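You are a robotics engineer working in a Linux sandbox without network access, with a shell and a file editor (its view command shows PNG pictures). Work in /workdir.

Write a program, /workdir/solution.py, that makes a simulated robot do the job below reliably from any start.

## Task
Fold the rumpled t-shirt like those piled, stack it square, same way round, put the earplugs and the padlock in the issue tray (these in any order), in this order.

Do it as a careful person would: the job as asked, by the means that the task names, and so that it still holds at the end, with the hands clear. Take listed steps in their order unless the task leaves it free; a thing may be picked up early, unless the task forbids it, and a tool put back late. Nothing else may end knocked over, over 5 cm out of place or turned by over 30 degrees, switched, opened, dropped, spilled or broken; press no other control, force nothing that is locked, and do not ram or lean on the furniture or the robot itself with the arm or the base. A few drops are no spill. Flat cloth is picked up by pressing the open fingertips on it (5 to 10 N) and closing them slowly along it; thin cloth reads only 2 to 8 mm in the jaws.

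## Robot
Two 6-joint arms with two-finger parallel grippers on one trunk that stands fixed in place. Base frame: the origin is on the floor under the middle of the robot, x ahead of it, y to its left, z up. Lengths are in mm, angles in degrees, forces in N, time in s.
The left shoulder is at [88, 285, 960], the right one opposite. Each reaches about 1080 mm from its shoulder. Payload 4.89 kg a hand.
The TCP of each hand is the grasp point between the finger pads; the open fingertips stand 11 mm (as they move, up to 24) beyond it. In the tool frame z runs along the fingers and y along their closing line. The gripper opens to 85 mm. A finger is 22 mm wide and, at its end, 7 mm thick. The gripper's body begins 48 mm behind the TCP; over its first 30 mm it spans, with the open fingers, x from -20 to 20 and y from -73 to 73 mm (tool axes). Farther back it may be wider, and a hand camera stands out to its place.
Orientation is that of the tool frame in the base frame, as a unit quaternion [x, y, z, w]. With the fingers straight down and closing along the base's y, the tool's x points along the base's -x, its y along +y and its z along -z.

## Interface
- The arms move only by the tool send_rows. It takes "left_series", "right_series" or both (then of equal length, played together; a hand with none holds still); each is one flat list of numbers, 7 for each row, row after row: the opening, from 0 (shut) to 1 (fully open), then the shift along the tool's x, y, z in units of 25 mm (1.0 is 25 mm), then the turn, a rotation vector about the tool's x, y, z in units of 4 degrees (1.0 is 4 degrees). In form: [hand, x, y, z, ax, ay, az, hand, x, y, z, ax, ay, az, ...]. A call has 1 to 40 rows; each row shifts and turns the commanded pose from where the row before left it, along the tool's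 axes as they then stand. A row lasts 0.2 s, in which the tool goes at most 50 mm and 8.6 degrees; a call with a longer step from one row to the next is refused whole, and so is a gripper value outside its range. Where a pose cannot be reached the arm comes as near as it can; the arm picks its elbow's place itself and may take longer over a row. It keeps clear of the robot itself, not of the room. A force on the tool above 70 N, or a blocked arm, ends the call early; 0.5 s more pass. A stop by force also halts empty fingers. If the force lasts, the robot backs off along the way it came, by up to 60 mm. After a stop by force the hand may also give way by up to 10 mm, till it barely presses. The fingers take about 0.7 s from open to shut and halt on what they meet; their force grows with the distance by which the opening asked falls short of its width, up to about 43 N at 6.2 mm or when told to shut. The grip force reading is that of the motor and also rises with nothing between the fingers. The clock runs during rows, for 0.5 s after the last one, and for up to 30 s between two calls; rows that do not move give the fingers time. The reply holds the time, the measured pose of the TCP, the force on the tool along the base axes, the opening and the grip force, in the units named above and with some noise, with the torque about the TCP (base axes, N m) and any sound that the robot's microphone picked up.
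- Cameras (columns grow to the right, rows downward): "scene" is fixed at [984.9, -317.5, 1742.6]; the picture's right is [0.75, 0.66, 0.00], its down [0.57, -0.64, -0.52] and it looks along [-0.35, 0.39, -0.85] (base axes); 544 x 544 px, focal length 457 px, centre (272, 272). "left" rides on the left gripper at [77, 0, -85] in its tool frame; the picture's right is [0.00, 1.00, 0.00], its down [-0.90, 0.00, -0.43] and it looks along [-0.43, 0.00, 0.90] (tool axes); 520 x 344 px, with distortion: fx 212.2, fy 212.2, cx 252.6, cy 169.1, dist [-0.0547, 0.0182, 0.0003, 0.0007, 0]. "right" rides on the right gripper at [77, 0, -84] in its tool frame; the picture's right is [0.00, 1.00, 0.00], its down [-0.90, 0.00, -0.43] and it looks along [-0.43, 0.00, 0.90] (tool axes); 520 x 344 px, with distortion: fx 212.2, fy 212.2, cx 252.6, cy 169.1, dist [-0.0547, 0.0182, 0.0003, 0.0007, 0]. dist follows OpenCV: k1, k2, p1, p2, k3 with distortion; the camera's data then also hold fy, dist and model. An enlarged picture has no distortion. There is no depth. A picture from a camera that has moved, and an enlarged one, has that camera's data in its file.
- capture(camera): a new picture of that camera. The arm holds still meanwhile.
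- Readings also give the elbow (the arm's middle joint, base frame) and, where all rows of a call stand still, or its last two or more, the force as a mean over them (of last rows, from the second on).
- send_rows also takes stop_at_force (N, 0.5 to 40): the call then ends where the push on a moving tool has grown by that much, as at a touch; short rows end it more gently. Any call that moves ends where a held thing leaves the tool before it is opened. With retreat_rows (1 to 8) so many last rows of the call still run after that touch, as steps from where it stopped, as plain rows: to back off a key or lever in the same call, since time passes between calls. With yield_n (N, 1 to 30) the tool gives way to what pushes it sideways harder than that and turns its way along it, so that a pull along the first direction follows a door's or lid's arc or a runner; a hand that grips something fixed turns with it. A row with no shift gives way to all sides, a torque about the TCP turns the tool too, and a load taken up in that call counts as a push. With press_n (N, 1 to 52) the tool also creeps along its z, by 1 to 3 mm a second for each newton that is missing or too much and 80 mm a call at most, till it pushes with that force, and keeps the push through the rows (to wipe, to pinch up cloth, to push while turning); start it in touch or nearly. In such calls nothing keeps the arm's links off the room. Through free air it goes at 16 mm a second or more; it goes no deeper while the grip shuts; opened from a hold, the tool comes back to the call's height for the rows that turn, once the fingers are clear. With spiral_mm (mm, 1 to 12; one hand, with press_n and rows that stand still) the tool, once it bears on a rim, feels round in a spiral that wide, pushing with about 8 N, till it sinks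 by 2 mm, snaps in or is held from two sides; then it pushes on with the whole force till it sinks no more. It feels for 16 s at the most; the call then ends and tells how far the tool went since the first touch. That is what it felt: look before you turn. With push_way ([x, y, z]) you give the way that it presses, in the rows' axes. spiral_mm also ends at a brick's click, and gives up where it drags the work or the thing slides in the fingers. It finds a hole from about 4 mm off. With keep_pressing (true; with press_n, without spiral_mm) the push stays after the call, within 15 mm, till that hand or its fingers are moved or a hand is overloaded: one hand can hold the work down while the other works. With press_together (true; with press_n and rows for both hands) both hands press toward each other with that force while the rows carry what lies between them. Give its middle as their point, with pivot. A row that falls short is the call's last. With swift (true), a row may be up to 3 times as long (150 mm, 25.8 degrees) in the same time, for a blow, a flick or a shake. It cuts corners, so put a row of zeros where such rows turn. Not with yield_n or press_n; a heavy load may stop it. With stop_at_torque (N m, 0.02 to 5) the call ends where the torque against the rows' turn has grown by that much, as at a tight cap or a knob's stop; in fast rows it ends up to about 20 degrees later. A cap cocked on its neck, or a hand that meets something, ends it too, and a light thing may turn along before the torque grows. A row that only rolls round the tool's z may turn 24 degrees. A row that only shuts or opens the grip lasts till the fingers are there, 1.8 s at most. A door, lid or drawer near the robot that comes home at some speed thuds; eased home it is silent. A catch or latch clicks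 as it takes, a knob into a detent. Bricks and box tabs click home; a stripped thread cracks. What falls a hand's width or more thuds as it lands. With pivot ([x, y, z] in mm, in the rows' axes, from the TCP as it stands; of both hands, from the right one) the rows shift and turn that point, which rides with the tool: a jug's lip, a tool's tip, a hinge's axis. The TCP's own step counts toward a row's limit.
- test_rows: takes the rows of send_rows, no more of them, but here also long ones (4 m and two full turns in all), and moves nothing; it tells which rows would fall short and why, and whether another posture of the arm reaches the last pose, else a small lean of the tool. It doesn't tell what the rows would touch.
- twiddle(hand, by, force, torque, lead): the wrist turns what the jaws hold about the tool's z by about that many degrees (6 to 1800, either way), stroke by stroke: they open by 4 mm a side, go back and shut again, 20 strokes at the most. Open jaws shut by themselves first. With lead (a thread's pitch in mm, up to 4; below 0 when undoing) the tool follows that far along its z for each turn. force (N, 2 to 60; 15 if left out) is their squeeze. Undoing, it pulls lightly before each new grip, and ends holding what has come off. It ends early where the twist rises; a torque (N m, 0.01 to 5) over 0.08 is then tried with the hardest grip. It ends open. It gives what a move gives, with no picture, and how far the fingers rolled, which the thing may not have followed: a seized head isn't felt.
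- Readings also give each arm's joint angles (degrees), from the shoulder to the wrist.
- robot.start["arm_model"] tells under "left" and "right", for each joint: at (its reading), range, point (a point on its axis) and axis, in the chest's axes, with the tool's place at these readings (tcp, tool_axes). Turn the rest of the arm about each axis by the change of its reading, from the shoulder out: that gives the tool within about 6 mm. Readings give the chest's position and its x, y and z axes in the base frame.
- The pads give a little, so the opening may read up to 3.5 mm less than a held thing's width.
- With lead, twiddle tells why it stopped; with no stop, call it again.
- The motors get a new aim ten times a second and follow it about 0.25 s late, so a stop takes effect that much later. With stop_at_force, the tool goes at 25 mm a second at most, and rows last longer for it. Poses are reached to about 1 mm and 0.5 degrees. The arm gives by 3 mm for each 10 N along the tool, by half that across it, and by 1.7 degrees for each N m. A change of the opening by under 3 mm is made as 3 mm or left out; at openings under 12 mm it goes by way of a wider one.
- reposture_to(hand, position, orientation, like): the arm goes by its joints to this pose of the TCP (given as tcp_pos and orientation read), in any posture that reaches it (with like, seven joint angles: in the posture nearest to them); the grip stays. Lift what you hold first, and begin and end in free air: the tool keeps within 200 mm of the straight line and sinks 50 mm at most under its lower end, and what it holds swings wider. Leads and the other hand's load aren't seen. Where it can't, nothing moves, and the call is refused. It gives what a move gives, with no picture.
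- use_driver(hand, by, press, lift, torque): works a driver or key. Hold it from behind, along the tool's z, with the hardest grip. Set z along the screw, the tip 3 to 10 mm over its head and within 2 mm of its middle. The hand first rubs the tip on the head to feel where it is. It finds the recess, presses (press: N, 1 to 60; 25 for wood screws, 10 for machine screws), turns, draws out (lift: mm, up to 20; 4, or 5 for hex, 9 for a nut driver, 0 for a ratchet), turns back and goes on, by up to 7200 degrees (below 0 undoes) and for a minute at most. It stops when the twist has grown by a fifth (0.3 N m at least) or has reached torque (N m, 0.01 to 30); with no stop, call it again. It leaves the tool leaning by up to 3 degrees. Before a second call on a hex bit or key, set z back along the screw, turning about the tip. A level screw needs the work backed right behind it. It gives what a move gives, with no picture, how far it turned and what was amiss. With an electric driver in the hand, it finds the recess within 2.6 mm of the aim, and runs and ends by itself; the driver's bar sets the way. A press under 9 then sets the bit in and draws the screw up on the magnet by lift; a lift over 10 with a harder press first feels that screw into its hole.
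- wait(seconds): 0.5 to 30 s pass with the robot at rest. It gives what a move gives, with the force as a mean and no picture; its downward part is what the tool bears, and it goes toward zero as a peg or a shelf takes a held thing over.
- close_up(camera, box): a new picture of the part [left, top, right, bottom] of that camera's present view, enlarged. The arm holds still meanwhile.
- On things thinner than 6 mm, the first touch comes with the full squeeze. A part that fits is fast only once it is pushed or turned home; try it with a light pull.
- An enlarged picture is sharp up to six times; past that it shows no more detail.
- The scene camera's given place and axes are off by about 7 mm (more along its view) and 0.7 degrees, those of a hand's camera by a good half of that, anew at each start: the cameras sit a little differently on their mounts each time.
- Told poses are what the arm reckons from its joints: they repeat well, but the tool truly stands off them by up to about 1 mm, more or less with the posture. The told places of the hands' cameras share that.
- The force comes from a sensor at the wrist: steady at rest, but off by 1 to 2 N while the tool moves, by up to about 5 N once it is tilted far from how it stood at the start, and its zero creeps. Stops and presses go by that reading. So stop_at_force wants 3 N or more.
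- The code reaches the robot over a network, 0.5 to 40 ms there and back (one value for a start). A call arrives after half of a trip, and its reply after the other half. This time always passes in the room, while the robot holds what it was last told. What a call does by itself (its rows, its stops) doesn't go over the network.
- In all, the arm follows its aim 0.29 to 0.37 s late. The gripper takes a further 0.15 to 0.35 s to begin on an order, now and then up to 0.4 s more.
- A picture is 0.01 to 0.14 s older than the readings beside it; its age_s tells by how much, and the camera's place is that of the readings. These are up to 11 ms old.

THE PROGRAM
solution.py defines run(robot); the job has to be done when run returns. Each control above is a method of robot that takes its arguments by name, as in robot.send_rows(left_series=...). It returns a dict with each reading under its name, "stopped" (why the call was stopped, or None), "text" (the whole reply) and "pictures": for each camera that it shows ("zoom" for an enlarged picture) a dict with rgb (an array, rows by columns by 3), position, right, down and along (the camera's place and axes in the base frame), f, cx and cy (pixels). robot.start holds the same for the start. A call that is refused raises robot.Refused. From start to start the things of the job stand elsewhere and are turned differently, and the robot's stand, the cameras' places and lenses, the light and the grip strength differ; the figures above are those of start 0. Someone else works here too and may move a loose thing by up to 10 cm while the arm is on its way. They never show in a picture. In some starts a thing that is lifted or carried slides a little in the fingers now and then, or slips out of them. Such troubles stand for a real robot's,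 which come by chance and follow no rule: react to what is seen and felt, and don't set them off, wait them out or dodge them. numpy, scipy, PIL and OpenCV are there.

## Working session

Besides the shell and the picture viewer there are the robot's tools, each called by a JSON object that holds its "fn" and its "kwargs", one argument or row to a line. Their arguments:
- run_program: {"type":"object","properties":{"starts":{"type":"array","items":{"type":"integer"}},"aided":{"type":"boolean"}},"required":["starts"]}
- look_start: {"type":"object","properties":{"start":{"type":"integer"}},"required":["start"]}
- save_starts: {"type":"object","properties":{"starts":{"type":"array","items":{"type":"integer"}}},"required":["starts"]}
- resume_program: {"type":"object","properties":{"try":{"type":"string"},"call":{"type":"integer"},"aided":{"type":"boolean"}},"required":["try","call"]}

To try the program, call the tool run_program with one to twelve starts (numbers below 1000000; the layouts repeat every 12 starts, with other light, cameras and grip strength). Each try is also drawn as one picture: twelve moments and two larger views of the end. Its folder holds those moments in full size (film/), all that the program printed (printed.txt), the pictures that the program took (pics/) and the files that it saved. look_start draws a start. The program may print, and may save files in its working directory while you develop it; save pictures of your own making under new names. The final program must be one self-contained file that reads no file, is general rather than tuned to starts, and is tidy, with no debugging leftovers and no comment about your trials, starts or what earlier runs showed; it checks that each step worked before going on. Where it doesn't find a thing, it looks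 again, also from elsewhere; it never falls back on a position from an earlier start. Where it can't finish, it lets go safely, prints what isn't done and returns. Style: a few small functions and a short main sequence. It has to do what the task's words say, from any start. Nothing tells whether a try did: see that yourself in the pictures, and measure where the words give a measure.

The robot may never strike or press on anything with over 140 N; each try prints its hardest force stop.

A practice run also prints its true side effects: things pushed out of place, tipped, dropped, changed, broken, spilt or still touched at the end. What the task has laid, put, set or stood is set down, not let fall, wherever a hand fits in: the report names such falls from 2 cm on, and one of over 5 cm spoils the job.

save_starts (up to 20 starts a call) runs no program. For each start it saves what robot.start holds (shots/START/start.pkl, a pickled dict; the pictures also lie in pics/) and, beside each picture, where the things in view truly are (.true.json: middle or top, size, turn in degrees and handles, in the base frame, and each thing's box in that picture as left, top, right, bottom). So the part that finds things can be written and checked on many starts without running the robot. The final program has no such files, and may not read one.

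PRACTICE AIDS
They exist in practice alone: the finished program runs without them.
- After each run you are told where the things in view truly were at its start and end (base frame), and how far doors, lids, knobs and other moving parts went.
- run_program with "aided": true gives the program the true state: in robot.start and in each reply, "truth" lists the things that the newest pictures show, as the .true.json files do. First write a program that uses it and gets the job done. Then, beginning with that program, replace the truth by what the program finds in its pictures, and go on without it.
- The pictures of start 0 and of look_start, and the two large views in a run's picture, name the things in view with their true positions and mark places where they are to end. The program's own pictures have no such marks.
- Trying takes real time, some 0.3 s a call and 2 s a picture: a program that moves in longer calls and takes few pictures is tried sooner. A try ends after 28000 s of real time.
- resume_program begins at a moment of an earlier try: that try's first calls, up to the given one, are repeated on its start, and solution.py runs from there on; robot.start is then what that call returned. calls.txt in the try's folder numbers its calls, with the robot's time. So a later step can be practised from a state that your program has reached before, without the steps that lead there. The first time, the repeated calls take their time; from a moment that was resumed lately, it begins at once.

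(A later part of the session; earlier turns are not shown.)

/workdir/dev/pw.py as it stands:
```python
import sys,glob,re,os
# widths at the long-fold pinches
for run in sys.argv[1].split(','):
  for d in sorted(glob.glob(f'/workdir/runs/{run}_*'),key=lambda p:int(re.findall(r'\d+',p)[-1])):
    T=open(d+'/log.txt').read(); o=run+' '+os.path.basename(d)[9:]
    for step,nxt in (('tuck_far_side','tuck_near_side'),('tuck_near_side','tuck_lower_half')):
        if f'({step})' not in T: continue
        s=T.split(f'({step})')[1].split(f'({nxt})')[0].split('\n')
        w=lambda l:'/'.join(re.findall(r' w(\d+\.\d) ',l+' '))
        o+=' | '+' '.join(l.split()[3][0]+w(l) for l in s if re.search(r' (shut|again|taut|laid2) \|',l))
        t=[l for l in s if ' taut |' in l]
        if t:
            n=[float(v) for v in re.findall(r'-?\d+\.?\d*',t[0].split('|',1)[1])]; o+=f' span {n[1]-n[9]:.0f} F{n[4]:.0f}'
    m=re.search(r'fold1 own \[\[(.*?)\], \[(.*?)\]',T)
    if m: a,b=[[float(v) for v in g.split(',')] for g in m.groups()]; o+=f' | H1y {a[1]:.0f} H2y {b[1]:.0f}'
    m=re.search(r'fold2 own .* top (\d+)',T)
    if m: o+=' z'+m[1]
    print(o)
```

```bash
cd /workdir; for s in 141 143; do echo ---- $s; sed -n '1,200p' runs/028_start$s/log.txt | grep -v "^    end" | cut -c1-230 | head -75; done
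```

```text
---- 141
layout 9
#10 t=5.6 w=10 bench (668.0 -648.0 -160.0) (centre=([ 976., -382.]), yaw=8.9, length=362.3, width=294.2)
#10 t=5.6 w=10 == (clear_table)
#24 t=16.9 w=27 padlock (centre=([ 722., -429.]), yaw=-82.8, length=51.8, width=50.8) seen (centre=([ 726., -431.]), yaw=-82.8, length=52.8, width=46.9)
#26 t=18.3 w=30 padlock (centre=([ 726., -431.]), yaw=-82.8, length=52.8, width=46.9) seen (centre=([ 725., -429.]), yaw=-82.8, length=48.3, width=46.6)
#29 t=23.8 w=35 gripped | l [690, 330, 1255] F[0, 0, 0] w85.0 g0.1 | r [726, -425, 767] F[0, 0, 0] w40.2 g20.0
#31 t=30.4 w=43 set down | l [690, 330, 1255] F[0, 0, 0] w85.0 g0.1 | r [707, -551, 767] F[0, 0, 0] w40.2 g19.4
#41 t=40.8 w=56 earplugs (centre=([ 722., -283.]), yaw=-72.8, length=70.5, width=51.5) seen (centre=([ 726., -281.]), yaw=-73.3, length=70.3, width=47.5)
#43 t=42.0 w=58 earplugs (centre=([ 726., -281.]), yaw=-73.3, length=70.3, width=47.5) seen (centre=([ 725., -281.]), yaw=-73.3, length=71.3, width=47.2)
#46 t=47.4 w=63 gripped | l [689, 330, 1255] F[0, 0, 0] w85.0 g0.1 | r [725, -280, 767] F[1, 0, 0] w39.4 g20.3
#48 t=54.3 w=71 set down | l [689, 330, 1255] F[0, 0, 0] w85.0 g0.0 | r [706, -480, 768] F[1, 0, 1] w39.4 g20.2
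#53 t=59.8 w=78 tray (centre=([891., 445.]), yaw=-22.3, length=216.9, width=161.3) goal (centre=([891., 595.]), yaw=0, length=216.2, width=160.5)
#56 t=66.7 w=88 tray gripped | l [920, 513, 777] F[1, 0, 0] w2.7 g15.9 | r [688, -330, 1255] F[0, 0, 0] w84.6 g0.1
#62 t=74.6 w=103 tray (centre=([889., 596.]), yaw=0.0, length=216.0, width=158.0) goal (centre=([891., 595.]), yaw=0, length=216.2, width=160.5)
#65 t=76.8 w=107 pile (centre=([ 976., -382.]), yaw=9.4, length=361.7, width=294.9)
#68 t=85.9 w=120 dragged | l [691, 380, 1256] F[0, 0, 0] w85.0 g0.0 | r [932, -591, 787] F[1, 6, 9] w85.4 g1.3
#71 t=89.3 w=127 pile (centre=([ 975., -579.]), yaw=9.7, length=362.1, width=292.3)
#71 t=89.3 w=127 == (spread)
#74 t=92.3 w=131 heap (centre=([886., 114.]), yaw=76.6, length=0, width=0)
#76 t=98.3 w=158 touch | l [993, 278, 771] F[2, -1, 2] w46.8 g0.8 | r [688, -200, 1256] F[0, -1, 0] w85.0 g0.0
#77 t=101.0 w=194 shut | l [994, 279, 770] F[0, -3, 6] w4.7 g19.5 | r [688, -200, 1256] F[0, 0, 0] w84.6 g0.2
#80 t=107.5 w=282 corner ([796. 262.] local [124. 122.])
    lifted own [[793, 264, 742], [902, 82, 756], [865, 196, 741], [1091, 336, 878]] neck [981, 313, 806] open 0.25 top 997.0
#82 t=112.2 w=334 touch | l [1059, 329, 996] F[0, -1, 0] w4.7 g19.8 | r [805, 240, 768] F[-1, 0, 1] w37.8 g0.1
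#83 t=114.6 w=362 shut | l [1059, 329, 996] F[0, 0, 0] w4.7 g19.4 | r [807, 242, 769] F[-1, -2, 7] w2.7 g19.6
#86 t=123.0 w=466 taut | l [902, 279, 1336] F[1, -6, 0] w5.1 g19.9 | r [873, -262, 1334] F[1, 5, 1] w3.1 g20.0
    hang own [[888, -260, 1310], [877, -250, 849], [925, 261, 785], [921, 294, 1228]] neck [874, 201, 1145] open 0.09 top 1335.0
#88 t=131.4 w=568 laid | l [602, 375, 727] F[1, -3, 1] w4.7 g19.5 | r [604, -149, 724] F[1, 2, 1] w2.7 g19.6
#90 t=134.8 w=605 == (unroll_shoulders)
    laid own [[663, -132, 592], [1002, -158, 742], [1062, 375, 741], [646, 350, 468]] neck [722, 295, 742] open 0.58 top 778.0
#94 t=137.5 w=612 length (537 [ 820. -152.] [801. 385.])
#98 t=149.4 w=687 dragged | l [809, -35, 753] F[1, 2, 5] w86.2 g0.5 | r [877, -308, 753] F[1, 3, 5] w86.2 g0.1
    laid own [[665, -357, 591], [1003, -379, 742], [1060, 188, 750], [649, 130, 466]] neck [724, 87, 742] open 0.59 top 781.0
#102 t=153.1 w=711 length (555 [ 816. -382.] [798. 172.])
#106 t=164.5 w=794 dragged | l [801, 258, 753] F[0, -2, 5] w85.0 g0.8 | r [872, -124, 753] F[0, -2, 5] w86.2 g0.1
#110 t=173.4 w=865 dragged | l [805, -20, 753] F[1, 2, 6] w86.6 g1.5 | r [873, -310, 753] F[1, 2, 6] w86.2 g0.7
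    laid own [[669, -382, 595], [1007, -375, 742], [1037, 190, 746], [655, 103, 440]] neck [708, 78, 742] open 0.58 top 776.0
#114 t=177.3 w=886 length (561 [ 820. -391.] [773. 168.])
#118 t=188.8 w=960 dragged | l [777, 253, 753] F[0, -3, 5] w85.4 g1.0 | r [870, -133, 753] F[0, -3, 5] w86.2 g0.8
#122 t=197.5 w=1028 dragged | l [790, -8, 752] F[1, 2, 6] w86.6 g1.6 | r [874, -302, 753] F[0, 3, 6] w86.2 g0.4
#122 t=197.5 w=1028 FAILED unroll_shoulders: the shoulders stay rolled under | l [790, -8, 752] F[1, 2, 6] w86.6 g1.6 | r [874, -302, 753] F[0, 3, 6] w86.2 g0.4
    laid own [[670, -383, 596], [1008, -360, 742], [1020, 206, 744], [658, 100, 424]] neck [696, 88, 743] open 0.57 top 779.0
#128 t=203.5 w=1063 length (562 [ 823. -383.] [753. 175.])
#132 t=214.9 w=1155 dragged | l [756, 258, 753] F[1, -3, 4] w85.0 g0.7 | r [868, -125, 754] F[1, -3, 5] w86.2 g0.1
#136 t=223.7 w=1224 dragged | l [777, -3, 753] F[1, 2, 4] w86.2 g1.6 | r [873, -297, 753] F[1, 2, 6] w86.6 g0.8
    laid own [[672, -389, 597], [1009, -347, 742], [998, 218, 743], [661, 84, 405]] neck [684, 87, 744] open 0.55 top 773.0
#140 t=227.4 w=1246 length (565 [ 827. -377.] [730. 180.])
#144 t=238.8 w=1320 dragged | l [739, 265, 753] F[0, -3, 4] w85.0 g1.0 | r [866, -120, 753] F[0, -3, 5] w86.2 g0.4
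#148 t=247.5 w=1384 dragged | l [764, 0, 752] F[0, 2, 6] w87.0 g1.4 | r [874, -294, 753] F[0, 2, 5] w86.2 g0.9
    laid own [[675, -393, 597], [1007, -335, 748], [980, 229, 742], [661, 75, 389]] neck [669, 91, 742] open 0.54 top 772.0
#152 t=251.2 w=1401 length (568 [ 829. -369.] [710. 186.])
#156 t=262.8 w=1477 dragged | l [721, 272, 753] F[0, -3, 5] w85.0 g1.0 | r [863, -113, 754] F[0, -2, 5] w85.4 g0.0
#160 t=271.6 w=1544 dragged | l [751, 7, 753] F[0, 1, 4] w86.2 g0.8 | r [873, -288, 753] F[0, 2, 5] w86.2 g0.8
#160 t=271.6 w=1544 FAILED unroll_shoulders: the shoulders stay rolled under | l [751, 7, 753] F[0, 1, 4] w86.2 g0.8 | r [873, -288, 753] F[0, 2, 5] w86.2 g0.8
#162 t=274.2 w=1564 == (return_pile)
#165 t=277.5 w=1572 pile (centre=([ 975., -580.]), yaw=9.7, length=361.4, width=291.4)
    back own [[678, -396, 597], [1002, -325, 751], [963, 237, 742], [663, 69, 375]] neck [668, 109, 731] open 0.53 top 769.0
    back pile [977, -575, 769] -81.0
    back pile0 [993, -572, 749] -84.0
#167 t=285.4 w=1579 push touch | l [691, 381, 1252] F[1, -1, 0] w85.0 g0.0 | r [991, -759, 750] F[1, 0, 1] w60.5 g0.1
  stopped: stopped in row 12 (right hand): the force on the tool passed its limit at 91 N (the readings are from after the stop); the commanded pose is now the measured on
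#169 t=289.4 w=1584 FAILED return_pile: stopped in row 12 (right hand): the force on the tool passed its limit at 91 N (the readings are from after the stop); the commanded pose is now the measured one
#177 t=298.7 w=1596 pile (centre=([ 963., -496.]), yaw=14.0, length=362.4, width=296.9)
    back own [[678, -396, 597], [1002, -325, 751], [963, 237, 742], [663, 69, 375]] neck [668, 109, 731] open 0.53 top 769.0
    back pile [963, -492, 769] -77.0
    back pile0 [978, -495, 749] -79.0
#179 t=306.6 w=1603 push touch | l [689, 500, 1256] F[0, 0, 0] w85.0 g0.1 | r [963, -683, 750] F[0, 0, 0] w61.2 g0.1
  stopped: stopped in row 7 (right hand): the force on the tool passed its limit at 91 N (the readings are from after the stop); the commanded pose is now the measured one
#181 t=309.3 w=1606 FAILED return_pile: stopped in row 7 (right hand): the force on the tool passed its limit at 91 N (the readings are from after the stop); the commanded pose is now the measured one
#183 t=312.3 w=1610 == (fill_tray)
#186 t=316.7 w=1616 tray (centre=([890., 598.]), yaw=0.0, length=217.9, width=157.9) goal (centre=([788.,  10.]), yaw=0, length=216.2, width=160.5)
#189 t=323.5 w=1622 tray gripped | l [891, 671, 777] F[1, -1, 0] w2.7 g15.9 | r [698, -330, 1262] F[1, 1, 0] w85.0 g0.2
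#195 t=334.6 w=1703 tray (centre=([785.,  12.]), yaw=0.0, length=208.0, width=158.0) goal (centre=([788.,  10.]), yaw=0, length=216.2, width=160.5)
#206 t=342.3 w=1714 earplugs (centre=([ 705., -481.]), yaw=0.0, length=68.0, width=52.0) seen (centre=([ 705., -482.]), yaw=0.0, length=68.0, width=46.0)
#208 t=343.6 w=1715 earplugs (centre=([ 705., -482.]), yaw=0.0, length=68.0, width=46.0) seen (centre=([ 704., -482.]), yaw=0.0, length=70.0, width=46.0)
---- 143
layout 11
#10 t=5.5 w=16 bench (576.0 -754.0 -190.0) (centre=([ 920., -514.]), yaw=13.0, length=358.7, width=289.3)
#10 t=5.5 w=16 == (clear_table)
#24 t=14.2 w=30 padlock (centre=([ 640., -481.]), yaw=266.9, length=48.0, width=30.5) seen (centre=([ 639., -491.]), yaw=253.3, length=45.1, width=45.1)
#26 t=15.4 w=33 padlock (centre=([ 639., -491.]), yaw=253.3, length=45.1, width=45.1) seen (centre=([ 639., -494.]), yaw=251.5, length=47.5, width=44.3)
#29 t=20.8 w=39 gripped | l [690, 330, 1254] F[0, 0, 0] w85.2 g0.1 | r [638, -496, 767] F[0, 0, 0] w40.0 g31.7
#31 t=26.8 w=45 set down | l [690, 330, 1254] F[0, 0, 0] w85.2 g0.0 | r [613, -558, 767] F[0, 0, 0] w40.0 g31.2
#41 t=37.0 w=60 earplugs (centre=([ 657., -250.]), yaw=-65.5, length=67.5, width=48.1) seen (centre=([ 655., -244.]), yaw=-63.4, length=69.0, width=45.8)
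#43 t=38.1 w=62 earplugs (centre=([ 655., -244.]), yaw=-63.4, length=69.0, width=45.8) seen (centre=([ 655., -245.]), yaw=-65.5, length=69.0, width=45.6)
#46 t=43.0 w=67 gripped | l [690, 330, 1255] F[0, 0, 0] w85.2 g0.1 | r [658, -244, 767] F[0, 0, 0] w39.2 g31.9
#48 t=49.9 w=76 set down | l [690, 330, 1255] F[0, 0, 0] w85.2 g0.0 | r [617, -480, 767] F[1, 0, 1] w39.2 g31.8
#53 t=55.2 w=83 tray (centre=([723., 380.]), yaw=33.1, length=205.5, width=156.7) goal (centre=([724., 565.]), yaw=0, length=205.0, width=158.9)
#56 t=61.6 w=88 tray gripped | l [684, 442, 778] F[1, 0, 1] w2.8 g27.4 | r [690, -327, 1254] F[0, 0, 0] w84.8 g0.0
#62 t=69.0 w=97 tray (centre=([727., 559.]), yaw=0.0, length=204.0, width=156.0) goal (centre=([724., 565.]), yaw=0, length=205.0, width=158.9)
#65 t=71.0 w=100 pile (centre=([ 922., -514.]), yaw=13.6, length=360.0, width=291.4)
#68 t=78.6 w=110 dragged | l [691, 380, 1255] F[0, 0, 1] w85.2 g0.1 | r [891, -634, 787] F[1, 6, 10] w86.0 g2.8
#71 t=81.7 w=115 pile (centre=([ 921., -612.]), yaw=13.8, length=359.2, width=290.1)
#74 t=88.2 w=122 dragged | l [689, 381, 1254] F[0, 0, 0] w85.2 g0.1 | r [893, -636, 787] F[0, 5, 9] w86.0 g2.9
#77 t=91.5 w=128 pile (centre=([ 920., -626.]), yaw=14.0, length=358.5, width=289.6)
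#77 t=91.5 w=128 == (spread)
#80 t=94.3 w=132 heap (centre=([776.,   3.]), yaw=99.1, length=0, width=0)
#82 t=100.4 w=155 touch | l [816, 206, 765] F[0, 0, 2] w46.8 g0.4 | r [692, -200, 1255] F[0, 0, 0] w84.8 g0.0
#83 t=103.4 w=199 shut | l [815, 206, 768] F[0, 0, 7] w4.8 g31.9 | r [691, -200, 1255] F[0, 0, 0] w84.8 g0.0
#86 t=109.1 w=270 corner ([634. 100.] local [119. 125.])
    lifted own [[627, 105, 742], [799, -16, 757], [716, 69, 741], [845, 309, 884]] neck [793, 228, 804] open 0.26 top 1002.0
#88 t=112.4 w=304 touch | l [854, 268, 996] F[0, -1, -1] w4.4 g31.7 | r [657, 93, 766] F[-1, 0, 2] w38.8 g0.2
#89 t=118.0 w=367 shut | l [854, 268, 996] F[0, -1, -1] w4.4 g31.2 | r [658, 93, 767] F[1, 1, 7] w2.4 g6.4
#90 t=125.9 w=451 again | l [854, 268, 996] F[0, -1, -1] w4.4 g31.8 | r [658, 93, 768] F[1, -1, 1] w2.4 g6.2
#91 t=132.1 w=507 again | l [854, 268, 996] F[0, -1, -1] w4.4 g31.7 | r [658, 93, 768] F[0, 0, 2] w2.4 g6.6
#92 t=138.3 w=567 again | l [854, 268, 996] F[0, -1, 0] w4.4 g31.6 | r [657, 93, 767] F[1, -1, 2] w2.4 g5.6
  stopped: stopped in row 7 (right hand): the held thing left the tool; the commanded pose is now the measured one
#95 t=146.4 w=680 taut | l [727, 176, 1336] F[2, -1, 1] w4.4 g32.0 | r [911, -358, 1334] F[0, 0, 0] w0.4 g0.1
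#95 t=146.4 w=680 FAILED spread: the right hand holds nothing | l [727, 176, 1336] F[2, -1, 1] w4.4 g32.0 | r [911, -358, 1334] F[0, 0, 0] w0.4 g0.1
#102 t=158.4 w=882 heap (centre=([768., 157.]), yaw=160.3, length=0, width=0)
#104 t=166.8 w=890 touch | l [610, 289, 762] F[0, 0, 1] w46.4 g0.1 | r [690, -200, 1254] F[0, 0, 0] w85.2 g0.2
#105 t=169.0 w=892 shut | l [609, 290, 764] F[-1, 0, 6] w0.0 g26.0 | r [690, -200, 1255] F[0, 0, 0] w85.2 g0.0
#109 t=175.6 w=898 touch | l [610, 289, 759] F[0, 0, 1] w60.0 g0.1 | r [690, -200, 1254] F[0, 0, 0] w85.2 g0.1
  stopped: stopped in row 1 (left hand): the held thing left the tool; the commanded pose is now the measured one
#111 t=178.2 w=900 shut | l [609, 290, 764] F[-5, 2, 16] w0.0 g25.8 | r [689, -200, 1255] F[0, 0, 0] w85.2 g0.0
#115 t=185.4 w=906 touch | l [610, 289, 756] F[0, 0, 1] w72.0 g0.4 | r [690, -200, 1254] F[0, 0, 0] w85.2 g0.0
  stopped: stopped in row 1 (left hand): the held thing left the tool; the commanded pose is now the measured one
#117 t=188.2 w=909 shut | l [610, 289, 764] F[-7, -2, 24] w0.0 g25.7 | r [689, -200, 1255] F[0, 0, -1] w85.2 g0.0
#117 t=188.2 w=909 FAILED spread: the left hand holds nothing | l [610, 289, 764] F[-7, -2, 24] w0.0 g25.7 | r [689, -200, 1255] F[0, 0, -1] w85.2 g0.0
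#119 t=191.4 w=912 == (return_pile)
#122 t=196.3 w=919 pile (centre=([ 920., -627.]), yaw=14.0, length=359.9, width=289.6)
    back own [[846, 195, 741], [738, 61, 762], [792, 162, 742], [827, 263, 777]] neck [847, 173, 748] open 0.11 top 852.0
    back pile [915, -620, 768] -76.0
    back pile0 [931, -620, 749] -79.0
#124 t=203.9 w=926 push touch | l [690, 382, 1246] F[0, 0, 0] w85.2 g0.0 | r [942, -805, 749] F[0, 0, 0] w60.4 g0.0
  stopped: stopped in row 8 (right hand): the force on the tool passed its limit at 92 N (the readings are from after the stop); the commanded pose is now the measured one
#126 t=207.1 w=929 FAILED return_pile: stopped in row 8 (right hand): the force on the tool passed its limit at 92 N (the readings are from after the stop); the commanded pose is now the measured one
#131 t=213.5 w=941 pile (centre=([ 913., -599.]), yaw=16.6, length=360.3, width=291.4)
    back own [[846, 195, 741], [738, 61, 762], [792, 162, 742], [827, 263, 777]] neck [847, 173, 748] open 0.11 top 852.0
    back pile [907, -593, 769] -74.0
    back pile0 [923, -595, 749] -76.0
#133 t=221.1 w=948 push touch | l [690, 381, 1254] F[0, 0, 0] w85.2 g0.2 | r [924, -783, 750] F[0, 0, 0] w60.4 g0.1
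  stopped: stopped in row 7 (right hand): the force on the tool passed its limit at 102 N (the readings are from after the stop); the commanded pose is now the measured on
#135 t=223.7 w=951 FAILED return_pile: stopped in row 7 (right hand): the force on the tool passed its limit at 102 N (the readings are from after the stop); the commanded pose is now the measured one
#137 t=226.9 w=954 == (fill_tray)
#140 t=231.1 w=959 tray (centre=([727., 559.]), yaw=0.0, length=203.9, width=155.9) goal (centre=([696.,  10.]), yaw=0, length=205.0, width=158.9)
#143 t=237.5 w=966 tray gripped | l [728, 631, 777] F[1, 0, 2] w2.8 g26.7 | r [701, -333, 1263] F[0, 0, 0] w85.2 g0.1
#149 t=247.6 w=1029 tray (centre=([698.,   7.]), yaw=2.2, length=206.7, width=154.7) goal (centre=([696.,  10.]), yaw=0, length=205.0, width=158.9)
#160 t=254.7 w=1040 earplugs (centre=([ 621., -479.]), yaw=0.0, length=64.0, width=48.0) seen (centre=([ 618., -485.]), yaw=0.0, length=66.0, width=44.0)
#162 t=255.9 w=1042 earplugs (centre=([ 618., -485.]), yaw=0.0, length=66.0, width=44.0) seen (centre=([ 616., -485.]), yaw=0.0, length=66.0, width=44.0)
#165 t=260.8 w=1047 gripped | l [690, 330, 1254] F[0, 0, 0] w85.2 g0.1 | r [618, -484, 766] F[0, 0, 0] w39.2 g31.5
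#167 t=266.4 w=1116 set down | l [690, 330, 1254] F[0, 0, 1] w85.2 g0.0 | r [745, 10, 806] F[-1, -1, 2] w39.2 g31.2
#184 t=283.1 w=1173 tray (centre=([705.,  83.]), yaw=17.5, length=203.8, width=154.9) goal (centre=([724., 381.]), yaw=33.1, length=205.0, width=158.9)
#187 t=289.3 w=1186 tray gripped | l [683, 153, 778] F[0, 0, 0] w2.8 g27.1 | r [691, -330, 1255] F[-1, 0, 0] w85.2 g0.0
#193 t=297.9 w=1220 tray (centre=([729., 375.]), yaw=33.0, length=204.4, width=156.5) goal (centre=([724., 381.]), yaw=33.1, length=205.0, width=158.9)
#193 t=297.9 w=1220 FAILED fill_tray: the earplugs cannot be seen | l [692, 382, 1256] F[0, 0, 0] w84.8 g0.0 | r [690, -330, 1255] F[0, 0, 0] w85.2 g0.1
#198 t=300.6 w=1224 tray (centre=([729., 375.]), yaw=33.6, length=203.9, width=156.7) goal (centre=([696.,  10.]), yaw=0, length=205.0, width=158.9)
#201 t=306.8 w=1230 tray gripped | l [688, 436, 777] F[1, 0, 0] w2.8 g27.2 | r [690, -330, 1255] F[0, 0, 0] w85.2 g0.0
#207 t=315.6 w=1272 tray (centre=([701.,   8.]), yaw=1.4, length=208.4, width=156.1) goal (centre=([696.,  10.]), yaw=0, length=205.0, width=158.9)
#222 t=327.2 w=1287 tray (centre=([701.,  10.]), yaw=2.2, length=208.2, width=153.7) goal (centre=([724., 381.]), yaw=33.1, length=205.0, width=158.9)
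#225 t=333.4 w=1300 tray gripped | l [696, 82, 777] F[0, 0, 0] w2.8 g27.3 | r [690, -331, 1256] F[0, 0, 0] w85.2 g0.0
```

```bash
cd /workdir; sed -n '/== (spread)/,/fill_tray/p' runs/028_start140/log.txt | cut -c1-230
```

```text
#77 t=92.9 w=128 == (spread)
#80 t=95.5 w=133 heap (centre=([723.,  95.]), yaw=91.6, length=0, width=0)
#82 t=101.4 w=160 touch | l [789, 295, 766] F[0, 0, 3] w47.3 g0.2 | r [688, -200, 1255] F[1, 0, 0] w84.7 g0.1
#83 t=104.1 w=199 shut | l [788, 295, 768] F[0, 1, 7] w4.9 g31.9 | r [688, -200, 1255] F[0, 0, 0] w84.7 g0.2
#86 t=110.3 w=270 corner ([604. 212.] local [120. 115.])
    lifted own [[601, 215, 742], [741, 61, 756], [681, 164, 741], [841, 382, 907]] neck [766, 304, 799] open 0.26 top 994.0
#88 t=115.1 w=310 touch | l [834, 348, 997] F[0, -1, 0] w4.9 g32.0 | r [626, 202, 764] F[0, 0, 2] w38.9 g0.1
#89 t=120.7 w=373 shut | l [834, 348, 997] F[0, 0, -1] w4.9 g31.7 | r [626, 202, 765] F[1, 0, 7] w2.9 g7.1
#90 t=127.4 w=442 again | l [834, 348, 997] F[0, 0, 0] w4.9 g31.7 | r [626, 202, 766] F[1, 0, 3] w2.9 g11.6
#91 t=133.8 w=503 again | l [834, 348, 997] F[0, 0, 0] w4.9 g31.6 | r [626, 202, 766] F[1, 0, 2] w2.9 g5.9
#92 t=140.1 w=567 again | l [834, 348, 997] F[0, 0, 0] w4.9 g31.9 | r [626, 203, 766] F[1, 0, 2] w2.9 g9.9
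#95 t=148.4 w=672 taut | l [696, 261, 1338] F[2, -8, 1] w4.9 g32.3 | r [807, -269, 1336] F[-2, 7, -3] w2.3 g31.4
    hang own [[824, -254, 1320], [822, -272, 855], [708, 211, 773], [714, 280, 1255]] neck [659, 253, 1134] open 0.09 top 1343.0
#98 t=158.8 w=794 laid | l [511, 372, 726] F[1, -3, 2] w4.9 g31.3 | r [511, -145, 727] F[0, 4, -1] w2.0 g31.8
#100 t=162.1 w=827 == (unroll_shoulders)
    laid own [[568, -169, 644], [954, -146, 750], [956, 363, 741], [542, 321, 489]] neck [646, 355, 742] open 0.64 top 789.0
#104 t=164.8 w=832 length (560 [ 772. -158.] [713. 398.])
#108 t=176.2 w=902 dragged | l [734, -4, 753] F[0, 3, 6] w86.1 g2.1 | r [824, -298, 752] F[0, 3, 6] w86.1 g1.1
    laid own [[576, -367, 641], [953, -350, 750], [981, 215, 746], [554, 128, 490]] neck [630, 256, 742] open 0.71 top 765.0
#112 t=180.1 w=949 length (661 [ 770. -367.] [700. 290.])
#112 t=180.1 w=949 == (tuck_far_side)
    spread own [[576, -367, 641], [953, -350, 750], [981, 215, 746], [555, 128, 490]] neck [630, 256, 742] open 0.71 top 765.0
#116 t=181.7 w=971 seam ([ 938. -153.] 96.0) tip 992.0 armpit 926.0 corner 958.0
#116 t=181.7 w=971 line ([745. 279.] [ 844. -365.] 651)
#119 t=189.3 w=1039 touch | l [750, 255, 765] F[0, 1, 1] w42.3 g0.3 | r [839, -331, 764] F[0, 0, 2] w42.3 g0.4
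#120 t=194.9 w=1106 shut | l [750, 254, 767] F[-1, 0, 6] w4.1 g7.5 | r [840, -331, 766] F[-1, 0, 8] w6.4 g2.9
#121 t=201.6 w=1177 again | l [750, 254, 767] F[0, 0, 2] w3.5 g12.1 | r [839, -331, 766] F[0, 0, 3] w3.2 g10.4
#122 t=207.8 w=1236 again | l [750, 254, 767] F[0, 0, 3] w3.5 g9.1 | r [840, -331, 766] F[0, 0, 3] w3.2 g10.7
#123 t=213.9 w=1292 again | l [750, 255, 767] F[0, 0, 3] w3.5 g8.2 | r [840, -331, 766] F[0, 0, 2] w3.2 g9.7
#125 t=221.8 w=1378 taut | l [507, 447, 1197] F[0, -3, -1] w3.5 g7.7 | r [506, -193, 1198] F[0, 4, 0] w3.2 g9.6
    hang2 own [[500, -187, 818], [519, -200, 1082], [536, 339, 974], [490, 339, 714]] neck [504, 460, 1063] open 0.09 top 1192.0
#127 t=227.8 w=1445 laid2 | l [865, 414, 777] F[-1, -4, 1] w3.5 g7.8 | r [863, -226, 776] F[-1, 4, 1] w3.2 g10.4
#129 t=230.4 w=1465 == (tuck_near_side)
    fold1 own [[557, -231, 691], [782, -237, 741], [673, 303, 741], [534, 288, 588]] neck [759, 426, 742] open 0.64 top 771.0
#133 t=233.7 w=1470 far fold ([885.  57.] 91.1)
#133 t=233.7 w=1470 line ([604. 414.] [ 638. -243.] 658)
#136 t=241.4 w=1501 touch | l [607, 391, 765] F[0, 0, 1] w42.3 g0.4 | r [636, -207, 764] F[0, 0, 2] w42.3 g0.4
#137 t=247.6 w=1568 shut | l [625, 391, 766] F[-1, 0, 8] w4.1 g10.3 | r [654, -207, 766] F[1, 0, 7] w4.1 g9.6
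#138 t=254.8 w=1636 again | l [625, 391, 767] F[0, 0, 2] w4.1 g11.5 | r [654, -207, 767] F[0, 0, 0] w3.5 g11.8
#139 t=257.4 w=1660 again | l [625, 391, 767] F[0, 0, 2] w3.5 g31.9 | r [654, -207, 767] F[1, 0, 1] w3.2 g32.0
#140 t=261.0 w=1696 carried | l [810, 394, 958] F[0, 0, 0] w3.5 g31.4 | r [838, -204, 958] F[0, 0, 0] w3.2 g31.1
#141 t=263.1 w=1712 taut | l [810, 413, 958] F[0, -3, 0] w3.5 g32.2 | r [840, -222, 958] F[0, 4, 0] w3.2 g31.5
#142 t=266.8 w=1749 carried | l [612, 408, 775] F[0, -3, 1] w3.5 g32.0 | r [640, -227, 776] F[0, 3, 1] w3.2 g31.5
#144 t=269.5 w=1771 == (tuck_lower_half)
    fold2 own [[723, -226, 742], [785, -239, 741], [672, 300, 741], [772, 307, 744]] neck [735, 418, 742] open 0.52 top 767.0
#148 t=273.0 w=1778 strip (centre=([736.,  89.]), yaw=93.2, length=(679.0), width=(262.0))
#151 t=281.3 w=1807 touch | l [832, 60, 769] F[0, 0, 2] w42.3 g0.5 | r [626, 39, 768] F[0, 1, 3] w42.3 g0.0
#152 t=287.6 w=1881 shut | l [832, 77, 770] F[0, 1, 7] w4.9 g32.1 | r [627, 58, 769] F[-1, -1, 9] w6.4 g7.1
#153 t=294.7 w=1975 again | l [832, 77, 770] F[-1, 1, 7] w4.9 g31.5 | r [626, 58, 771] F[1, 0, 1] w4.1 g9.2
#154 t=298.7 w=2026 carried | l [817, 338, 866] F[0, -1, 0] w4.9 g32.0 | r [611, 314, 858] F[1, 0, -1] w3.5 g8.3
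    hang3 own [[705, 94, 741], [771, 82, 742], [672, 301, 741], [772, 307, 744]] neck [734, 418, 742] open 0.28 top 861.0
#156 t=303.0 w=2089 carried | l [836, 18, 780] F[-1, 0, 2] w4.9 g31.8 | r [629, -5, 773] F[1, 1, 1] w3.5 g9.3
#158 t=305.9 w=2120 == (park_items)
#170 t=313.0 w=2132 == (fetch_pile)
    packet own [[707, 76, 741], [772, 61, 741], [676, 242, 741], [776, 249, 744]] neck [738, 359, 742] open 0.3 top 784.0 corners [[877, 340, 745], [595, 349, 760], [606, 1, 756], [873, 4, 755]]
#175 t=315.1 w=2136 packet (centre=([731., 182.]), yaw=93.2, length=(380.8), width=(262.0))
#178 t=318.2 w=2140 pile (centre=([ 897., -548.]), yaw=0.0, length=356.0, width=290.0)
#181 t=328.2 w=2154 dragged | l [690, 380, 1255] F[0, 0, 0] w85.3 g0.1 | r [843, -260, 784] F[0, -7, 10] w86.4 g2.7
  stopped: stopped in row 3 (right hand): the held thing left the tool; the commanded pose is now the measured one
#185 t=332.1 w=2160 pile (centre=([ 872., -262.]), yaw=0.0, length=357.9, width=289.9)
    staged pile [872, -256, 769] -90.0
    staged pile0 [889, -264, 749] -93.0
#189 t=343.2 w=2173 squeezed | l [843, -109, 774] F[0, 5, 0] w25.5 g0.2 | r [843, -416, 772] F[2, -6, 0] w25.2 g1.1
#190 t=350.7 w=2185 turned | l [604, -248, 773] F[-5, 1, 2] w25.5 g0.4 | r [906, -234, 775] F[6, -1, 1] w25.2 g0.0
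#194 t=356.2 w=2192 pile (centre=([ 759., -222.]), yaw=93.1, length=364.5, width=287.2)
    turned pile [753, -217, 769] 4.0
    turned pile0 [753, -202, 749] 0.0
#194 t=356.2 w=2192 goal (centre=([ 753., -213.]), yaw=93.2, length=357.9, width=289.9)
#194 t=356.2 w=2192 == (stack)
#197 t=364.4 w=2238 touch | l [628, 11, 774] F[0, 0, 4] w42.9 g0.5 | r [835, 12, 773] F[0, 0, 2] w42.3 g1.2
#198 t=370.0 w=2312 shut | l [631, 10, 771] F[-1, -1, 8] w4.1 g10.4 | r [836, 12, 771] F[-1, 2, 7] w7.2 g8.3
#199 t=377.6 w=2439 again | l [630, 9, 772] F[1, -1, 3] w3.5 g12.8 | r [835, 13, 773] F[0, 1, 1] w5.2 g31.9
#200 t=383.9 w=2509 slid | l [647, -376, 816] F[2, 0, 2] w3.5 g12.4 | r [860, -375, 824] F[-1, 1, 0] w5.2 g31.7
#202 t=386.6 w=2528 == (check_stack)
#205 t=391.0 w=2535 pile (centre=([ 760., -215.]), yaw=93.9, length=383.9, width=297.2)
    stacked own [[714, -120, 788], [788, -108, 787], [695, -140, 789], [798, -138, 792]] neck [743, -33, 780] open 0.31 top 814.0 corners [[893, -46, 785], [600, -56, 795], [626, -388, 794], [895, -382, 793]]
    stacked pile [753, -220, 769] 3.0
    stacked pile0 [753, -203, 749] 0.0
#206 t=391.0 w=2536 == (return_pile)
  CLOSE 19 hand/upper [ 565. -251.  890.] [ 944. -230.  890.]
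  text: ['left hand out of reach, approached as far as the arm can: row 16 (row 16: the arm would meet the other arm; short by 6.0 mm and 0.0 degrees)']
#207 t=395.3 w=2539 FAILED return_pile: a pose is out of reach | l [565, -246, 892] F[0, 0, 1] w26.1 g0.0 | r [944, -231, 890] F[0, 0, 0] w25.5 g0.1
  CLOSE 23 hand/upper [ 565. -246.  892.] [ 944. -231.  890.]
  CLOSE 23 hand/upper [ 565. -246.  892.] [ 944. -231.  890.]
  CLOSE 19 hand/upper [ 565. -251.  890.] [ 944. -230.  890.]
  text: ['left hand out of reach, approached as far as the arm can: row 1 (row 1: the arm would meet the other arm; short by 6.0 mm and 1.0 degrees)']
#210 t=398.8 w=2541 FAILED return_pile: a pose is out of reach | l [565, -245, 892] F[0, 0, 1] w26.1 g0.1 | r [944, -229, 890] F[1, 1, 0] w25.5 g0.0
  CLOSE 22 hand/upper [ 565. -245.  892.] [ 944. -229.  890.]
  CLOSE 22 hand/upper [ 565. -245.  892.] [ 944. -229.  890.]
#212 t=401.1 w=2542 == (fill_tray)
```

```bash
cd /workdir; grep -H -E "FAILED|CLOSE|stopped" runs/028_start13*/log.txt runs/028_start142/log.txt | cut -c1-200; python3 dev/nums.py 028; python3 dev/pw.py 028; python3 dev/ret.py 028 2>&1 | head -12;  python3 dev/fin.py 028 home 5 132,133,134,135,136,137,138,139,142 1.0
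```

```text
runs/028_start132/log.txt:#278 t=466.5 w=2578 FAILED move_item: the right hand holds nothing | l [690, 330, 1255] F[-1, 0, 1] w85.1 g0.0 | r [665, -484, 767] F[0, 0, 1] w0.0 g18.8
runs/028_start133/log.txt:#269 t=493.2 w=2860 FAILED move_item: the fingers met something at the earplugs | l [690, 330, 1256] F[0, 0, 0] w85.1 g0.0 | r [710, -479, 780] F[-1, 0, 2] w64.5 g0.6
runs/028_start134/log.txt:  CLOSE 31 w2/hand [1003.  231. 1000.] [749. 147. 872.]
runs/028_start134/log.txt:  CLOSE 31 w2/hand [1003.  231. 1000.] [749. 148. 866.]
runs/028_start135/log.txt:  stopped: stopped in row 8 (right hand): the held thing left the tool; the commanded pose is now the measured one
runs/028_start135/log.txt:#30 t=24.6 w=29 FAILED move_item: stopped in row 8 (right hand): the held thing left the tool; the commanded pose is now the measured one
runs/028_start136/log.txt:  stopped: stopped in row 3 (right hand): the held thing left the tool; the commanded pose is now the measured one
runs/028_start136/log.txt:  stopped: stopped in row 3 (right hand): the held thing left the tool; the commanded pose is now the measured one
runs/028_start138/log.txt:  stopped: stopped in row 10 (right hand): the held thing left the tool; the commanded pose is now the measured one
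runs/028_start138/log.txt:#30 t=23.9 w=27 FAILED move_item: stopped in row 10 (right hand): the held thing left the tool; the commanded pose is now the measured one
runs/028_start142/log.txt:  CLOSE 30 w2/hand [936.  66. 748.] [737.  60. 800.]
132 len 543 | seam yaw 95.6 neck -264 H2 1 line 648 | fold1 yaw 91.3 neck -120 H2 -110 | strip 668x258 top y 445 neck 17 z 773 | packet 368x258 neck 13 z 790 hem y 30,30
133 len 546 | seam yaw 93.7 neck -259 H2 -3 line 644 | fold1 yaw 89.1 neck -126 H2 -115 | strip 665x264 top y 428 neck 6 z 763 | packet 364x264 neck 1 z 792 hem y 51,32
134 len 558 | seam yaw 94.1 neck -265 H2 -1 line 642 | fold1 yaw 89.7 neck -132 H2 -114 | strip 682x268 top y 456 neck 4 z 772 | packet 367x268 neck 12 z 785 hem y 25,30
135 len 562 | seam yaw 92.5 neck -262 H2 -1 line 657 | fold1 yaw 90.1 neck -122 H2 -107 | strip 680x262 top y 458 neck 5 z 768 | packet 378x262 neck 1 z 790 hem y 52,32
136 len 590 | seam yaw 91.9 neck -260 H2 -5 line 660 | fold1 yaw 90.6 neck -126 H2 -109 | strip 673x268 top y 441 neck 8 z 763 | packet 364x268 neck 1 z 788 hem y 33,26
137 len 554 | seam yaw 94.0 neck -273 H2 -7 line 634 | fold1 yaw 90.4 neck -118 H2 -114 | strip 678x258 top y 445 neck 16 z 763 | packet 365x258 neck 10 z 787 hem y 48,20
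138 len 555 | seam yaw 93.5 neck -261 H2 9 line 640 | fold1 yaw 90.3 neck -120 H2 -112 | strip 670x274 top y 442 neck 11 z 765 | packet 373x274 neck 13 z 783 hem y 59,65
139 len 574 | seam yaw 95.3 neck -283 H2 -1 line 644 | fold1 yaw 92.4 neck -131 H2 -119 | strip 674x262 top y 438 neck 4 z 763 | packet 376x262 neck 6 z 782 hem y 65,55
140 len 560 | seam yaw 96.0 neck -264 H2 -6 line 651 | fold1 yaw 91.1 neck -119 H2 -109 | strip 679x262 top y 428 neck 17 z 767 | packet 381x262 neck 17 z 784 hem y 84,69
141 len 537
142 len 567 | seam yaw 91.5 neck -249 H2 -5 line 654 | fold1 yaw 90.1 neck -136 H2 -104 | strip 672x252 top y 442 neck -2 z 765 | packet 378x252 neck 4 z 792 hem y 63,53
143
028 132 | s4.0/7.7 a4.0/4.5 a4.0/4.5 a4.0/4.0 t3.5/4.0 l3.5/4.0 span 630 F-4 | s3.5/5.1 a3.5/3.5 t3.5/3.5 span 620 F-4 | H1y -220 H2y -222 z773
028 133 | s4.0/3.3 a3.5/2.9 a3.5/2.9 a3.5/2.9 s3.5/4.0 t3.5/3.5 l3.5/3.5 span 611 F-4 | s4.4/2.9 a4.0/2.9 s4.0/3.3 t4.0/3.3 span 601 F-4 | H1y -223 H2y -241 z763
028 134 | s6.4/5.2 a4.0/3.6 a4.0/3.6 a4.0/3.6 t4.0/3.6 l4.0/3.6 span 624 F-4 | s4.4/6.4 a3.2/3.2 t3.2/3.2 span 634 F-4 | H1y -228 H2y -215 z772
028 135 | s3.9/6.5 a3.9/4.4 a3.9/3.9 t3.9/3.9 l3.9/3.9 span 639 F-3 | s3.6/3.1 t3.6/3.1 span 635 F-4 | H1y -220 H2y -224 z768
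028 136 | s4.4/3.6 a3.6/3.6 a3.2/3.6 t3.2/3.6 l3.2/3.6 span 638 F-3 | s6.0/4.4 a4.1/3.6 a4.1/3.6 t4.1/3.6 span 626 F-4 | H1y -231 H2y -232 z763
028 137 | s5.9/4.5 a3.5/4.5 t3.5/3.8 l3.5/4.5 span 627 F-3 | s3.5/4.9 a3.5/3.8 a3.5/3.8 a3.5/3.5 t3.5/3.5 span 622 F-4 | H1y -212 H2y -240 z763
028 138 | s4.0/4.0 t4.0/4.0 l4.0/4.0 span 624 F-3 | s5.9/4.9 a4.0/4.9 t3.6/4.3 span 620 F-3 | H1y -225 H2y -218 z765
028 139 | s4.1/4.1 a3.6/3.6 t3.6/3.6 l3.6/3.6 span 624 F-3 | s4.1/4.1 t3.6/4.1 span 626 F-3 | H1y -241 H2y -237 z763
028 140 | s4.1/6.4 a3.5/3.2 a3.5/3.2 a3.5/3.2 t3.5/3.2 l3.5/3.2 span 640 F-3 | s4.1/4.1 a4.1/3.5 a3.5/3.2 t3.5/3.2 span 635 F-3 | H1y -231 H2y -237 z767
028 141
028 142 | s6.4/3.2 a3.5/3.2 t3.2/2.9 l3.2/2.9 span 640 F-3 | s4.8/4.8 a3.8/3.5 a3.8/3.5 a3.8/2.9 s3.8/3.5 t3.8/3.5 span 610 F-3 | H1y -212 H2y -221 z765
028 143
132 x970 10/9 d305 > 13/9 d313 hands 8  | shirt   0   4 low 15  -6 -4 at 915 -252 8 | shirt   0   9 low 15  -8 -4 at 929 -357 11
133 x988 12/10 d306 > 13/10 d317 hands -1  | shirt  -0   6 low 17   6 -4 at 969 -253 -2 | shirt  -0   8 low 19  -0 -4 at 971 -427 2 | shirt  -0   8 low 18  -3 -4 at 967 -510 5
134 x941 11/10 d307 > 11/11 d321 hands -9  | shirt  -1   1 low 14   7 -4 at 961 -253 -8 | shirt  -2   3 low 16  -1 -2 at 943 -433 -7 | shirt  -2   4 low 16  -2 -2 at 941 -490 -3
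135 x898 12/10 d312 > 16/8 d311 hands 3  | shirt   3   4 low 12 -12  2 at 908 -250 5 | shirt   3   4 low 11  -8  2 at 918 -400 9
136 x906 11/13 d312 > 12/9 d312 hands 10  | shirt   0   2 low 17  -9 -3 at 846 -256 10 | shirt   0   4 low 15  -2 -3 at 891 -421 15 | shirt   0   3 low 12   2 -3 at 909 -505 19
137 x917 10/8 d310 > 12/11 d315 hands -3  | shirt  -1  -1 low 16   6 -3 at 870 -249 -2 | shirt  -1   1 low 19   2 -3 at 857 -292 -3
138 x947 10/12 d308 > 8/8 d313 hands -6  | shirt   0   4 low 16   1 -4 at 975 -254 -7 | shirt  -1   7 low 16   2 -4 at 977 -391 -3
139 x960 10/13 d307 > 11/8 d307 hands 2  | shirt   1   6 low 18  -4 -4 at 908 -252 3 | shirt  -1   8 low 17  -7 -4 at 913 -356 5
Traceback (most recent call last):
  File "/workdir/dev/ret.py", line 17, in <module>
    sq=nums(next(l for l in L[k:] if 'squeezed' in l).split('|',1)[1]); t=nums(next(l for l in L[k:] if ' turned |' in l).split('|',1)[1])
            ~~~~^^^^^^^^^^^^^^^^^^^^^^^^^^^^^^^^^^^^^
132 top 813.0 open 0.29 neck [179.   5.] corners [[152, -144], [-168, -125], [-172, 135], [169, 142]] hem [[96, -53], [114, 29]] low slab [15. -8.] -4.0
133 top 816.0 open 0.29 neck [171.  -7.] corners [[150, -151], [-173, -125], [-173, 138], [164, 133]] hem [[85, -28], [98, 39]] low slab [18. -3.] -4.0
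134 top 814.0 open 0.29 neck [156.  17.] corners [[-175, -138], [-189, 140], [127, 164], [139, -123]] hem [[110, -56], [95, 46]] low slab [16. -2.] -2.0
135 top 815.0 open 0.3 neck [188.   6.] corners [[165, -147], [-163, -129], [-158, 138], [176, 135]] hem [[107, -64], [122, 53]] low slab [11. -8.] 2.0
136 top 814.0 open 0.29 neck [154.  -5.] corners [[137, -149], [-168, -136], [-180, 135], [147, 135]] hem [[100, -33], [104, 46]] low slab [12.  2.] -3.0
137 top 819.0 open 0.29 neck [171.  15.] corners [[-155, -147], [-178, 120], [152, 146], [162, -136]] hem [[99, -31], [112, 29]] low slab [19.  2.] -3.0
138 top 813.0 open 0.31 neck [170.  19.] corners [[-170, -140], [-185, 146], [155, 164], [146, -135]] hem [[91, -49], [83, 49]] low slab [16.  2.] -4.0
139 top 815.0 open 0.3 neck [179.  22.] corners [[178, -118], [-167, -130], [-169, 143], [152, 163]] hem [[86, -24], [97, 43]] low slab [17. -7.] -4.0
142 top 813.0 open 0.29 neck [177.  14.] corners [[175, -119], [-170, -121], [-171, 131], [153, 155]] hem [[105, -23], [107, 48]] low slab [ 9. -5.] -4.0
```

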